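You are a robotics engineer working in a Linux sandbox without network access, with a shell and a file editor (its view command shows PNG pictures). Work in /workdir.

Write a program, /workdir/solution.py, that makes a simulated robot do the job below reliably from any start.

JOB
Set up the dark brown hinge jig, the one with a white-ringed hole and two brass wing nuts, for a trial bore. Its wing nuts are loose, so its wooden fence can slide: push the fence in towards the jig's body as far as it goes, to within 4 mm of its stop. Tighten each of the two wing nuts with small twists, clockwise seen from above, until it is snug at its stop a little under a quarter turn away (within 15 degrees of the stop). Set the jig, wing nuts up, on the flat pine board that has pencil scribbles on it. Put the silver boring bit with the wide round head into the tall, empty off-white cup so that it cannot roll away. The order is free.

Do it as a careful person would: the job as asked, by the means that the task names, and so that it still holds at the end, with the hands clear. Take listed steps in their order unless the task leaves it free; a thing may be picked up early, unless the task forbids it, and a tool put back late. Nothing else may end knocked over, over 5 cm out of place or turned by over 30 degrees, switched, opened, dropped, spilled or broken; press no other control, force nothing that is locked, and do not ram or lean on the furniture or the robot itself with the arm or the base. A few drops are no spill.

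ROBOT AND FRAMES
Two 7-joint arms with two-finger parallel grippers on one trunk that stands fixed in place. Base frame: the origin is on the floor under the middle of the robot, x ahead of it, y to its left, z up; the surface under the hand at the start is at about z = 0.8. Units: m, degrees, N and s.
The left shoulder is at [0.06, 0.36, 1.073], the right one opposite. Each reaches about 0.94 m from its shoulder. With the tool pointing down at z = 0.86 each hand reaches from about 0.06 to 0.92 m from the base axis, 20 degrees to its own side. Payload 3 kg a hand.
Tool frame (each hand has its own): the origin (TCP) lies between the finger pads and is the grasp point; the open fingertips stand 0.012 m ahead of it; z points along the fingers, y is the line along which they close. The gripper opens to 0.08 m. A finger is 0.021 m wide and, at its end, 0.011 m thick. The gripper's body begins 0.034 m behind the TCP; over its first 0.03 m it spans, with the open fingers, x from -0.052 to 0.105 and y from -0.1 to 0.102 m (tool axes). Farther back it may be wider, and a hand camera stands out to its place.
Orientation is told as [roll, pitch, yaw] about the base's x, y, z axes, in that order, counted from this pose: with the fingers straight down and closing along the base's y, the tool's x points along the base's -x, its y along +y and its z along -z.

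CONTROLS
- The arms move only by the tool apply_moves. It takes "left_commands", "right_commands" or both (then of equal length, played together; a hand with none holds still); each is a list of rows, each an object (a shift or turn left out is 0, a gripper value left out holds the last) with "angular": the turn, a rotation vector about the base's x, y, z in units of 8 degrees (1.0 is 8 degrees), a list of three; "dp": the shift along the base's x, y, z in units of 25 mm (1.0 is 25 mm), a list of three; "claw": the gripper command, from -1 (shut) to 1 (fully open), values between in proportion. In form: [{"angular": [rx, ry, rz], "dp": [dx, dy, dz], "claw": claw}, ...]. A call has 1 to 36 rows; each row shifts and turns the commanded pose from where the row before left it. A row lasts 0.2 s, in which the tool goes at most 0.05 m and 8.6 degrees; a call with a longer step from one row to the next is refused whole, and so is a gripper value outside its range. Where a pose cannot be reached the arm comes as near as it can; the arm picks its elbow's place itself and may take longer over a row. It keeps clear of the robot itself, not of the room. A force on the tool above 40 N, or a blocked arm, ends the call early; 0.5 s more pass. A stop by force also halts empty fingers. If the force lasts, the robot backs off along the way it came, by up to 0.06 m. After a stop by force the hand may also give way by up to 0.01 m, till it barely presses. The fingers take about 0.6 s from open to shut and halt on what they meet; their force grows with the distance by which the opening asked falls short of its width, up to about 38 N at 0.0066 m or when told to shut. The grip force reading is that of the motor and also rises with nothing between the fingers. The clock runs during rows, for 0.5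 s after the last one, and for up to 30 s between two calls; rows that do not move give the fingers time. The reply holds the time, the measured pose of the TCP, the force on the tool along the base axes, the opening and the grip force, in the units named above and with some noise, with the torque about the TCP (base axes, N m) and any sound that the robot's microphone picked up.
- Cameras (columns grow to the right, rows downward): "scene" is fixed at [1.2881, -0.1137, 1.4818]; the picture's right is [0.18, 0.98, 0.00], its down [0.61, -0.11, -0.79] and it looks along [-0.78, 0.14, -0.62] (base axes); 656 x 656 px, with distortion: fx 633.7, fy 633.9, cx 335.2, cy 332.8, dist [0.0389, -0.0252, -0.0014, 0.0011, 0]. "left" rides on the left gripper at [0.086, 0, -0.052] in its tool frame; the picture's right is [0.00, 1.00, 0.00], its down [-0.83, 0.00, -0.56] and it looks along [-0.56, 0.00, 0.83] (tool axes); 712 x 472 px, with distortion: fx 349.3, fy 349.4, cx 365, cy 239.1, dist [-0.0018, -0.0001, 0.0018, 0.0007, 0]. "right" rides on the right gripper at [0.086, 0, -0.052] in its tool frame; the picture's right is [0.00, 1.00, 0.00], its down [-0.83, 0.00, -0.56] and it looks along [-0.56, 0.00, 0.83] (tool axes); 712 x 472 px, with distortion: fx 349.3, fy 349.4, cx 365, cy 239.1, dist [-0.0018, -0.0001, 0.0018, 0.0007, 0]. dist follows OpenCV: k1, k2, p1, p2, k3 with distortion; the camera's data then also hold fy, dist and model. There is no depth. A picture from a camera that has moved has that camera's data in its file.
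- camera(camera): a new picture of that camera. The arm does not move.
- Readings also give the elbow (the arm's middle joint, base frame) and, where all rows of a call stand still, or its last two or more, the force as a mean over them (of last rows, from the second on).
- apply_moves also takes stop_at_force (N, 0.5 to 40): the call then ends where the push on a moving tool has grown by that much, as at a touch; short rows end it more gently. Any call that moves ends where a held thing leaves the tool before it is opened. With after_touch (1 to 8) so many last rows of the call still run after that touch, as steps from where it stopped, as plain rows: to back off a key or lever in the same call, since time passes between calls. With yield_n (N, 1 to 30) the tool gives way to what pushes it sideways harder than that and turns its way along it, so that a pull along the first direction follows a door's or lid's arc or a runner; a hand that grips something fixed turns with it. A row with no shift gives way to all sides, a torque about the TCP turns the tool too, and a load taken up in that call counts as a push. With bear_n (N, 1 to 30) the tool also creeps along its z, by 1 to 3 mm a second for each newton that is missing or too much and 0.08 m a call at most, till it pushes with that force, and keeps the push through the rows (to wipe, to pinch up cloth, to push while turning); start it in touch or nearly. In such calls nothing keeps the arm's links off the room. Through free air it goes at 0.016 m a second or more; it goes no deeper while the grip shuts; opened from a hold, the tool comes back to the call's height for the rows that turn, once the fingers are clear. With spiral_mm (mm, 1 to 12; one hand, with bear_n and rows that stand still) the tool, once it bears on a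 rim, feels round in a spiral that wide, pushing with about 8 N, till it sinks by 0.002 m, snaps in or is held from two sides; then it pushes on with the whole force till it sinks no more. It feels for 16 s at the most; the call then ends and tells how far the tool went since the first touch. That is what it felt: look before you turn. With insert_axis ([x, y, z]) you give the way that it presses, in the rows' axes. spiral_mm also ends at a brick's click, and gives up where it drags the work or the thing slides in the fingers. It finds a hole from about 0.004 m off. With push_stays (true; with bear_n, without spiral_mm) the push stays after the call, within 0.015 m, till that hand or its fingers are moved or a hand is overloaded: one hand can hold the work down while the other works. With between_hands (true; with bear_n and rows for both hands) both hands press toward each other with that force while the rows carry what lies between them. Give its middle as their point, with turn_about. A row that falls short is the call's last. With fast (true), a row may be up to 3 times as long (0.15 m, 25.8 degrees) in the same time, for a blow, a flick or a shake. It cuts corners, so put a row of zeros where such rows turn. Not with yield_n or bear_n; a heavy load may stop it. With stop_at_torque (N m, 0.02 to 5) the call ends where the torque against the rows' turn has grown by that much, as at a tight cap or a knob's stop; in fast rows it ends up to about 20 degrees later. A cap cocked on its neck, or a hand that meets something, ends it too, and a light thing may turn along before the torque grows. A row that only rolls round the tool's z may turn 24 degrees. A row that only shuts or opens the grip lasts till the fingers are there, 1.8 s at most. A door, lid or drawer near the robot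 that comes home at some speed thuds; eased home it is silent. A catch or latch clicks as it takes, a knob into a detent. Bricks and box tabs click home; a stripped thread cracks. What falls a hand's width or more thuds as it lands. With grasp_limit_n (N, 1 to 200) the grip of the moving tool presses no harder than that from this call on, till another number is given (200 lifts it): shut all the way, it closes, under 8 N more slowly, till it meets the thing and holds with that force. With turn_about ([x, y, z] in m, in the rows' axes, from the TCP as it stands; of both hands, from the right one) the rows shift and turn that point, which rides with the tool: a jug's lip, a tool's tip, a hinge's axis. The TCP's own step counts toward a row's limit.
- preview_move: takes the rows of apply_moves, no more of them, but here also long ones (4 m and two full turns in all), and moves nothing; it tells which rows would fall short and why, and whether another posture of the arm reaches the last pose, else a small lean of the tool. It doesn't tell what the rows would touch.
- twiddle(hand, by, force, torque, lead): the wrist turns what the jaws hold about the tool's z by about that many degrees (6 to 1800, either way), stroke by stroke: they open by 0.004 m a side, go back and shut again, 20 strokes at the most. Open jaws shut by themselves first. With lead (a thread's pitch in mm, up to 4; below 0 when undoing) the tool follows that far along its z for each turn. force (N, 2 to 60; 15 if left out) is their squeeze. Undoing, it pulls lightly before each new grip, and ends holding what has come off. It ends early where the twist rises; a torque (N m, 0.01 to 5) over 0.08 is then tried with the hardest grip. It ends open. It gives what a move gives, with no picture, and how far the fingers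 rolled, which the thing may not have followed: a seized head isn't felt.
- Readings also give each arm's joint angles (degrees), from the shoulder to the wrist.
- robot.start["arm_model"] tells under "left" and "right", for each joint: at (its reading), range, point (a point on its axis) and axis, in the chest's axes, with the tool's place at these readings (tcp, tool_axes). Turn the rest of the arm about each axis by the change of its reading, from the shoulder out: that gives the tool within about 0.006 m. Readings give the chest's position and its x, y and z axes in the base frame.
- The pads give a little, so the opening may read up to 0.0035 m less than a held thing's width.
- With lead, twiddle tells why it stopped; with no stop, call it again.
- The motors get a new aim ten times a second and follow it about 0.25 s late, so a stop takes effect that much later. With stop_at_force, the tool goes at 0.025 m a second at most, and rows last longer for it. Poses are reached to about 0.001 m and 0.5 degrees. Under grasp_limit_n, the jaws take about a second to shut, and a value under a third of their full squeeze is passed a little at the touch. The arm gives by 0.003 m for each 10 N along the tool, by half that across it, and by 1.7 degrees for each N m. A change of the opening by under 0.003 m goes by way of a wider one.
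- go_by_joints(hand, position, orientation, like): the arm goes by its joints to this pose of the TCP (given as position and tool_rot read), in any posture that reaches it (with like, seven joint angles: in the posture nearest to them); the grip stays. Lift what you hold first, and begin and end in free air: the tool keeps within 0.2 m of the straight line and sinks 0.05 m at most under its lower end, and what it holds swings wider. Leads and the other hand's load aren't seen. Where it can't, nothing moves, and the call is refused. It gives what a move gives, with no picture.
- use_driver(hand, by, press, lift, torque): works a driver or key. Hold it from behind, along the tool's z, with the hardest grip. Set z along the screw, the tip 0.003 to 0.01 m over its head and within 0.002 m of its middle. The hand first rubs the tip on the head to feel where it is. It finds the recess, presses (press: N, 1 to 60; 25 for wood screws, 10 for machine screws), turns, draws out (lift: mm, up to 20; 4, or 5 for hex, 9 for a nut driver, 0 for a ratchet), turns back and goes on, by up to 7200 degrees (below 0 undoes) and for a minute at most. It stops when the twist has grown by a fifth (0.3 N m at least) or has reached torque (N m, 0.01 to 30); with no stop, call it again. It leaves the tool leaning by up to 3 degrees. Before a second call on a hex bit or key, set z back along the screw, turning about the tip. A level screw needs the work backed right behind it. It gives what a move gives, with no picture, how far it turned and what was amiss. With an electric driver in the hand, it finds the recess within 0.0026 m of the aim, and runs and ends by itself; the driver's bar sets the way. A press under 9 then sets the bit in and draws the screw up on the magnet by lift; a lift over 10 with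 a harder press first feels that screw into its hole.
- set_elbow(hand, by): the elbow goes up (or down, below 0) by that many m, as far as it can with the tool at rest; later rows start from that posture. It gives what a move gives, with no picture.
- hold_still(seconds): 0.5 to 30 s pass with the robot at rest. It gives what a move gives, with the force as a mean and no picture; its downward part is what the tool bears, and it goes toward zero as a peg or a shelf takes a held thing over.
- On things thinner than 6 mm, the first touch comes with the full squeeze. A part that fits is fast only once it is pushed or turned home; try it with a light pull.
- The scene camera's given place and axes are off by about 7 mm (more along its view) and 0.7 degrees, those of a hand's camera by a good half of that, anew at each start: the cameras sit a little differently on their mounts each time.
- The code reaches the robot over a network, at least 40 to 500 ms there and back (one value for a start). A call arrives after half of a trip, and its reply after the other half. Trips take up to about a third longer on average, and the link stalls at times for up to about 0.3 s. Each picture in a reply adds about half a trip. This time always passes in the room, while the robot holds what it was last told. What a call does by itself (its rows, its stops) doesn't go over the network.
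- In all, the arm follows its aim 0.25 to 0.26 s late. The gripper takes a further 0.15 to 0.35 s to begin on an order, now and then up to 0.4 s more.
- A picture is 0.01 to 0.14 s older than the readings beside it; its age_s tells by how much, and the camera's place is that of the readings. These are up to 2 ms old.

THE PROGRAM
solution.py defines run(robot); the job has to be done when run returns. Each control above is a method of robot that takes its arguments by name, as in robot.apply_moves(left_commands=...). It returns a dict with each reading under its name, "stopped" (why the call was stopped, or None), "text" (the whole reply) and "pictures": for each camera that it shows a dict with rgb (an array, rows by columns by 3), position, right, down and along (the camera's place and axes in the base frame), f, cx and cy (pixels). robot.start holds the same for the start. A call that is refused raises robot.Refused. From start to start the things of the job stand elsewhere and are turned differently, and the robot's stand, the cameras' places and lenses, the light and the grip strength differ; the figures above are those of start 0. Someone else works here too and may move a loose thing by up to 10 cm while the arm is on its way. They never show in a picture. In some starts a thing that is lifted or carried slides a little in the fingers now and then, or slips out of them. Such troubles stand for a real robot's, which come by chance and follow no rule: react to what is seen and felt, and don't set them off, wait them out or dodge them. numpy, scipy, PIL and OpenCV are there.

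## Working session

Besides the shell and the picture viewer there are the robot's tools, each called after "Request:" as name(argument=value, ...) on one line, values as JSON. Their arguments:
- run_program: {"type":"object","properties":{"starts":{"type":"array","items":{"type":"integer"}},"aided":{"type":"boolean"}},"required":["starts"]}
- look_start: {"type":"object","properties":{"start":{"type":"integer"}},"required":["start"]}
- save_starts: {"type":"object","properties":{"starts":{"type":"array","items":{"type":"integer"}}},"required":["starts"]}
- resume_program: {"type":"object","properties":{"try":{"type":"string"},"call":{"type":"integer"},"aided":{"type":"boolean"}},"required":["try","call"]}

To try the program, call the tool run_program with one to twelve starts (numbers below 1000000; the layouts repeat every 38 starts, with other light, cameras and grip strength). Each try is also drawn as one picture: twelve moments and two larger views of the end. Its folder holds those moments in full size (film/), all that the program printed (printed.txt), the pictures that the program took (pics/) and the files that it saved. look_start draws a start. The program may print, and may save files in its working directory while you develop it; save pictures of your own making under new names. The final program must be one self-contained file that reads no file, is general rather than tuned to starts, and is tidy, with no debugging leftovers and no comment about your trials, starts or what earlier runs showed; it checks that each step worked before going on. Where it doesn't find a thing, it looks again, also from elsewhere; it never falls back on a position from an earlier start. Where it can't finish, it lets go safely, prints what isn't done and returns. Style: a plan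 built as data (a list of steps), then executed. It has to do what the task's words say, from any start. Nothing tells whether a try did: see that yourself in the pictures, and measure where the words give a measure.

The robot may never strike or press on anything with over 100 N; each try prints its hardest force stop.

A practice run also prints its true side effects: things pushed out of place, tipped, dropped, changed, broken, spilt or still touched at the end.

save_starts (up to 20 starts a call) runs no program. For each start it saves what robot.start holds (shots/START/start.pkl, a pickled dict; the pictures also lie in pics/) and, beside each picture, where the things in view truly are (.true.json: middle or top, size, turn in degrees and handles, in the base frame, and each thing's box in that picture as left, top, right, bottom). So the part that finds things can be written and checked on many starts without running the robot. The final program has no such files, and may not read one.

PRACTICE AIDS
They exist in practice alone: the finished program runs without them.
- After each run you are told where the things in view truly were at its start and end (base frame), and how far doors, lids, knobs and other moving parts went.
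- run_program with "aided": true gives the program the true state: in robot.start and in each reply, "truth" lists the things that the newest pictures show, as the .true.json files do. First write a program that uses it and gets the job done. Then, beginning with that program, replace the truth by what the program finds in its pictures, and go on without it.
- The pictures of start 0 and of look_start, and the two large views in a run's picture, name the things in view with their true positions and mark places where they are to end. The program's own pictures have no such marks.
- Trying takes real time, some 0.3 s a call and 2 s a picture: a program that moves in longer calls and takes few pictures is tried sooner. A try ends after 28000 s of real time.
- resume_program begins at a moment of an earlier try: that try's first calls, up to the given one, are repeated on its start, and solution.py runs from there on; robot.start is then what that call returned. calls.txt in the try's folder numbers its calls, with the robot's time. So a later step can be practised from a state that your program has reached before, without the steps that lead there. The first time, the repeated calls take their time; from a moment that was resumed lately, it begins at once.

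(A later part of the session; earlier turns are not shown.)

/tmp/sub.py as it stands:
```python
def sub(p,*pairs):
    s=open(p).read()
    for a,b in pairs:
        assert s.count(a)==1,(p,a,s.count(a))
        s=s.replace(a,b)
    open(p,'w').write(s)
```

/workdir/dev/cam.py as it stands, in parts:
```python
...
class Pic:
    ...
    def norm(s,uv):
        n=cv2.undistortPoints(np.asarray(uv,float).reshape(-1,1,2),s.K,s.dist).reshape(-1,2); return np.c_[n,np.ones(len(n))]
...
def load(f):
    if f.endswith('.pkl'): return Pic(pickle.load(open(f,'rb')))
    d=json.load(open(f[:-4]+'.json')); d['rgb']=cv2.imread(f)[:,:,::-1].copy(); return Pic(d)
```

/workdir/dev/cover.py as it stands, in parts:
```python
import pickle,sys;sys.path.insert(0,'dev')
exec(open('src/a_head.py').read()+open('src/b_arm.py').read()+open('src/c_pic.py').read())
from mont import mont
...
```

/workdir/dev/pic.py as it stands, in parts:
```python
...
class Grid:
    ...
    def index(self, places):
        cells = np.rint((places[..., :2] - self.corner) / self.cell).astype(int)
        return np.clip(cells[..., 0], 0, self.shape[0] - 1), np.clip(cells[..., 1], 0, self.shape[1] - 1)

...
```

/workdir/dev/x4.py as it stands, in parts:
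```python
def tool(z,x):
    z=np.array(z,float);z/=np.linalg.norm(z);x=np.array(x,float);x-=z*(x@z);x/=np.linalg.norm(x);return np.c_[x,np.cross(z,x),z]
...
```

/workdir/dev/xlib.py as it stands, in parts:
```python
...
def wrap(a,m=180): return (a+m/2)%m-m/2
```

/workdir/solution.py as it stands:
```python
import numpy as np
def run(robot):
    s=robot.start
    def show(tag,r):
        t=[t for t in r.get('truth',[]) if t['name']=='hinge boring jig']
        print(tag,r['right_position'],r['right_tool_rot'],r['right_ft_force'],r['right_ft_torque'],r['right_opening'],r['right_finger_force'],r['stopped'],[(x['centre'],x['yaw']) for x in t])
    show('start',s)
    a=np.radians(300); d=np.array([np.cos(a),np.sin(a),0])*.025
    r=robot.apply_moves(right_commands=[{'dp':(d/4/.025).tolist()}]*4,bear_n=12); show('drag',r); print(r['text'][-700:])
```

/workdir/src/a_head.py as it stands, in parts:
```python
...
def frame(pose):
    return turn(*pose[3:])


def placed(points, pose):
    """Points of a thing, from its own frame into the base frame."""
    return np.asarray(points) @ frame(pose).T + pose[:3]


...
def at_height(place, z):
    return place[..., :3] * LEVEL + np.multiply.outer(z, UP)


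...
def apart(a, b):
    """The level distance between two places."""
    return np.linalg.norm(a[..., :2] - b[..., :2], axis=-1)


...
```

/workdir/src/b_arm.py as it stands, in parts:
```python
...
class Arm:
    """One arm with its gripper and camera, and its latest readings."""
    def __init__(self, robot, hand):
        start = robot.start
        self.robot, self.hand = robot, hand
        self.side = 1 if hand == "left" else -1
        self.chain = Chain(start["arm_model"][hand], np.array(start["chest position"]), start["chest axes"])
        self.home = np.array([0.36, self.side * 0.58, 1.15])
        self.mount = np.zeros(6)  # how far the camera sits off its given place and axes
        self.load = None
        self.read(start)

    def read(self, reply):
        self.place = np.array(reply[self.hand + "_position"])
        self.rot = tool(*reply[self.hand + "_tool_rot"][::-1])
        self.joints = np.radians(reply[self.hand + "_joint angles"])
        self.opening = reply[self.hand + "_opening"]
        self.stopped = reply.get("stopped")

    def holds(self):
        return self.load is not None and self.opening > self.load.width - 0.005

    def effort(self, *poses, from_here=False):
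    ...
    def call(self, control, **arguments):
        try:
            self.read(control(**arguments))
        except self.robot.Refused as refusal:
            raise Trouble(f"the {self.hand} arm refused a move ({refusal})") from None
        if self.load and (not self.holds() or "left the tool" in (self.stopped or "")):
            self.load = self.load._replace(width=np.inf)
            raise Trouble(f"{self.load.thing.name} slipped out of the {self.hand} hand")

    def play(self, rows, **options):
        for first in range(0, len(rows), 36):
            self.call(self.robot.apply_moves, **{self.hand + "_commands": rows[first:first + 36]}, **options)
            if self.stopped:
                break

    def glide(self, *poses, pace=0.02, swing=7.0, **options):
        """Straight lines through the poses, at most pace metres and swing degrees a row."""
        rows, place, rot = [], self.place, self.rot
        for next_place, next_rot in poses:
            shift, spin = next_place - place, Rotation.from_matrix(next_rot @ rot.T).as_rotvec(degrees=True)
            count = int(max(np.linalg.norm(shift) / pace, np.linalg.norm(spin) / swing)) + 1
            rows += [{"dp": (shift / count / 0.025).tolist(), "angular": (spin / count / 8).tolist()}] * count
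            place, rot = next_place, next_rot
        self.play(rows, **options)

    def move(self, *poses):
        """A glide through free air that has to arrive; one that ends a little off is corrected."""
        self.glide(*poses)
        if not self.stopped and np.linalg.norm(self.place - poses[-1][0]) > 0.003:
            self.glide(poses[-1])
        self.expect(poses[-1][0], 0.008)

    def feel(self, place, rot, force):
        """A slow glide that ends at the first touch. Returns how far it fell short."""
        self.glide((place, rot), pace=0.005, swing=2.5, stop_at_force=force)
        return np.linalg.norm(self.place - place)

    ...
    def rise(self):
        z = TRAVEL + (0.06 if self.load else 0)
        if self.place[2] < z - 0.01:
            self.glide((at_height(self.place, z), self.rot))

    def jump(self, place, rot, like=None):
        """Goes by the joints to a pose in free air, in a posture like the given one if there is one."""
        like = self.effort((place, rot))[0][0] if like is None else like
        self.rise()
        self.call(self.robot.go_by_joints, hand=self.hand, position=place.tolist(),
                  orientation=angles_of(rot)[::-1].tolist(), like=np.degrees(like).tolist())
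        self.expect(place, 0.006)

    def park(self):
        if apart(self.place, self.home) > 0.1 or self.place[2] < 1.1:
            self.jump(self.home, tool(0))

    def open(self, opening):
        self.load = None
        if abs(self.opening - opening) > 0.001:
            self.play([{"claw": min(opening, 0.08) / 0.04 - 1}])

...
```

Request:
resume_program(try="021_start95", call=240, aided=true)

```text
start 95: the program ran to its end; ended at 756 s after 1 calls; force stops 1, the hardest at 40 N; side effects: none; picture: runs/024_start95/film.png
truly, at the start (base frame, m): jig fence middle [0.724, 0.111, 0.813], slid to 0.02 (shut 0.0, open 0.02); jig right wing cam middle [0.717, 0.035, 0.833], turned to 80.0 degrees (shut 0.0, open 80.0); jig left wing cam middle [0.798, 0.094, 0.833], turned to 80.0 degrees (shut 0.0, open 80.0); hinge boring jig middle [0.769, 0.049, 0.812], turned -144.0 degrees; pencil-marked pine board middle [0.437, -0.063, 0.809], turned 81.0 degrees; hinge cup bit middle [0.292, -0.475, 0.818], turned -170.0 degrees; mixing cup middle [0.435, 0.452, 0.845], turned 26.0 degrees; left long clamp clutch tab middle [0.689, -0.233, 0.853], turned to -0.0 degrees (shut 0.0, open 9.0); left long clamp sliding jaw middle [0.703, -0.216, 0.853], slid to 0.8765 (shut 0.068, open 1.0); left long clamp screw handle middle [0.651, -0.268, 0.852], turned to 0.0 degrees (shut -3888.0, open 216.0); left long clamp swivel pad middle [0.758, -0.274, 0.852], slid to 0.0 (shut -0.027, open 0.002); corner block middle [0.834, -0.284, 0.838], turned -90.0 degrees; sander switch middle [0.705, 0.259, 0.857], slid to 0.0 (shut 0.0, open 0.016); battery pack middle [0.74, 0.333, 0.866], turned -90.0 degrees; copper nail middle [0.565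, 0.29, 0.846], slid to 0.0 (shut -0.012, open 0.02); cordless palm sander middle [0.74, 0.266, 0.855], turned -90.0 degrees
truly, at the end (base frame, m): jig fence middle [0.701, 0.113, 0.813], slid to 0.0009 (shut 0.0, open 0.02); jig right wing cam middle [0.683, 0.053, 0.833], turned to 80.0 degrees (shut 0.0, open 80.0); jig left wing cam middle [0.764, 0.112, 0.833], turned to 80.0 degrees (shut 0.0, open 80.0); hinge boring jig middle [0.735, 0.067, 0.812], turned -144.0 degrees; pencil-marked pine board middle [0.437, -0.063, 0.809], turned 81.0 degrees; hinge cup bit middle [0.436, 0.445, 0.844], turned -49.0 degrees; mixing cup middle [0.435, 0.452, 0.845], turned 26.0 degrees; left long clamp sliding jaw middle [0.703, -0.216, 0.853], slid to 0.8765 (shut 0.068, open 1.0); left long clamp clutch tab middle [0.689, -0.233, 0.853], turned to -0.0 degrees (shut 0.0, open 9.0); steel nail middle [0.565, 0.16, 0.846], slid to 0.0 (shut -0.012, open 0.02); left long clamp screw handle middle [0.651, -0.268, 0.852], turned to 0.0 degrees (shut -3888.0, open 216.0); left long clamp swivel pad middle [0.758, -0.274, 0.852], slid to 0.0 (shut -0.027, open 0.002); pine block with nails middle [0.565, 0.22, 0.819], turned -90.0 degrees; corner block middle [0.834, -0.284, 0.838], turned -90.0 degrees; sander pad middle [0.74, 0.25, 0.808], turned to 0.0 degrees (shut 0.0, open 360.0); sander switch middle [0.705, 0.259, 0.857], slid to 0.0 (shut 0.0, open 0.016)
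truly, parts that move: jig fence slides from 0 (shut) to 20 (open) mm: 20 at the start, -0 to 20 on the way, 0.9 at the end; jig right wing cam turns from 0 (shut) to 80 (open) degrees: 80 at the start, 80 to 80 on the way, 80 at the end; jig left wing cam turns from 0 (shut) to 80 (open) degrees: 80 at the start, 80 to 80 on the way, 80 at the end; left long clamp clutch tab turns from 0 (shut) to 9 (open) degrees: -0 at the start, -0 to -0 on the way, -0 at the end; left long clamp sliding jaw slides from 68 (shut) to 1000 (open) mm: 876.5 at the start, 876.5 to 876.5 on the way, 876.5 at the end; left long clamp screw handle turns from -3888 (shut) to 216 (open) degrees: 0 at the start, 0 to 0 on the way, 0 at the end; left long clamp swivel pad slides from -27 (shut) to 2 (open) mm: 0 at the start, 0 to 0 on the way, 0 at the end; sander switch slides from 0 (shut) to 16 (open) mm: 0 at the start, 0 to 0 on the way, 0 at the end
start [0.6407, -0.0377, 0.8173] [-0.2, 0.0, 59.6] [0.5, 0.8, 1.0] [0.04, 0.0, 0.0] 0.0 22.5 None [([0.735, 0.067, 0.812], -144.0)]
drag [0.6454, -0.0437, 0.812] [-0.2, -0.2, 59.6] [0.1, 0.5, -0.8] [0.0, -0.02, -0.02] 0.0 0.0 stopped in row 3 (right hand): the force on the tool passed its limit at 40 N (the readings are from after the stop); the commanded pose is now the measured one [([0.735, 0.067, 0.812], -144.0)]
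36.5]
left_elbow: [-0.0262, 0.295, 1.3815]
right_position: [0.6454, -0.0437, 0.812]
right_tool_rot: [-0.2, -0.2, 59.6]
right_ft_force: [0.1, 0.5, -0.8]
right_ft_torque: [0.0, -0.02, -0.02]
right_opening: 0.0
right_finger_force: 0.0
right_joint angles: [28.6, 40.3, -0.2, 99.9, 0.1, 39.6, -31.3]
right_elbow: [0.2952, -0.2341, 1.2595]
right joints allow a turn about the tool's z of: [180.0, -200.0]
chest position: [-0.0001, -0.0, 1.0728]
chest axes: [[1.0, 0.0, 0.0], [0.0, 1.0, 0.0], [0.0, 0.0, 1.0]]
stops so far: 1, the hardest at 40 N
stopped in row 3 (right hand): the force on the tool passed its limit at 40 N (the readings are from after the stop); the commanded pose is now the measured one
```

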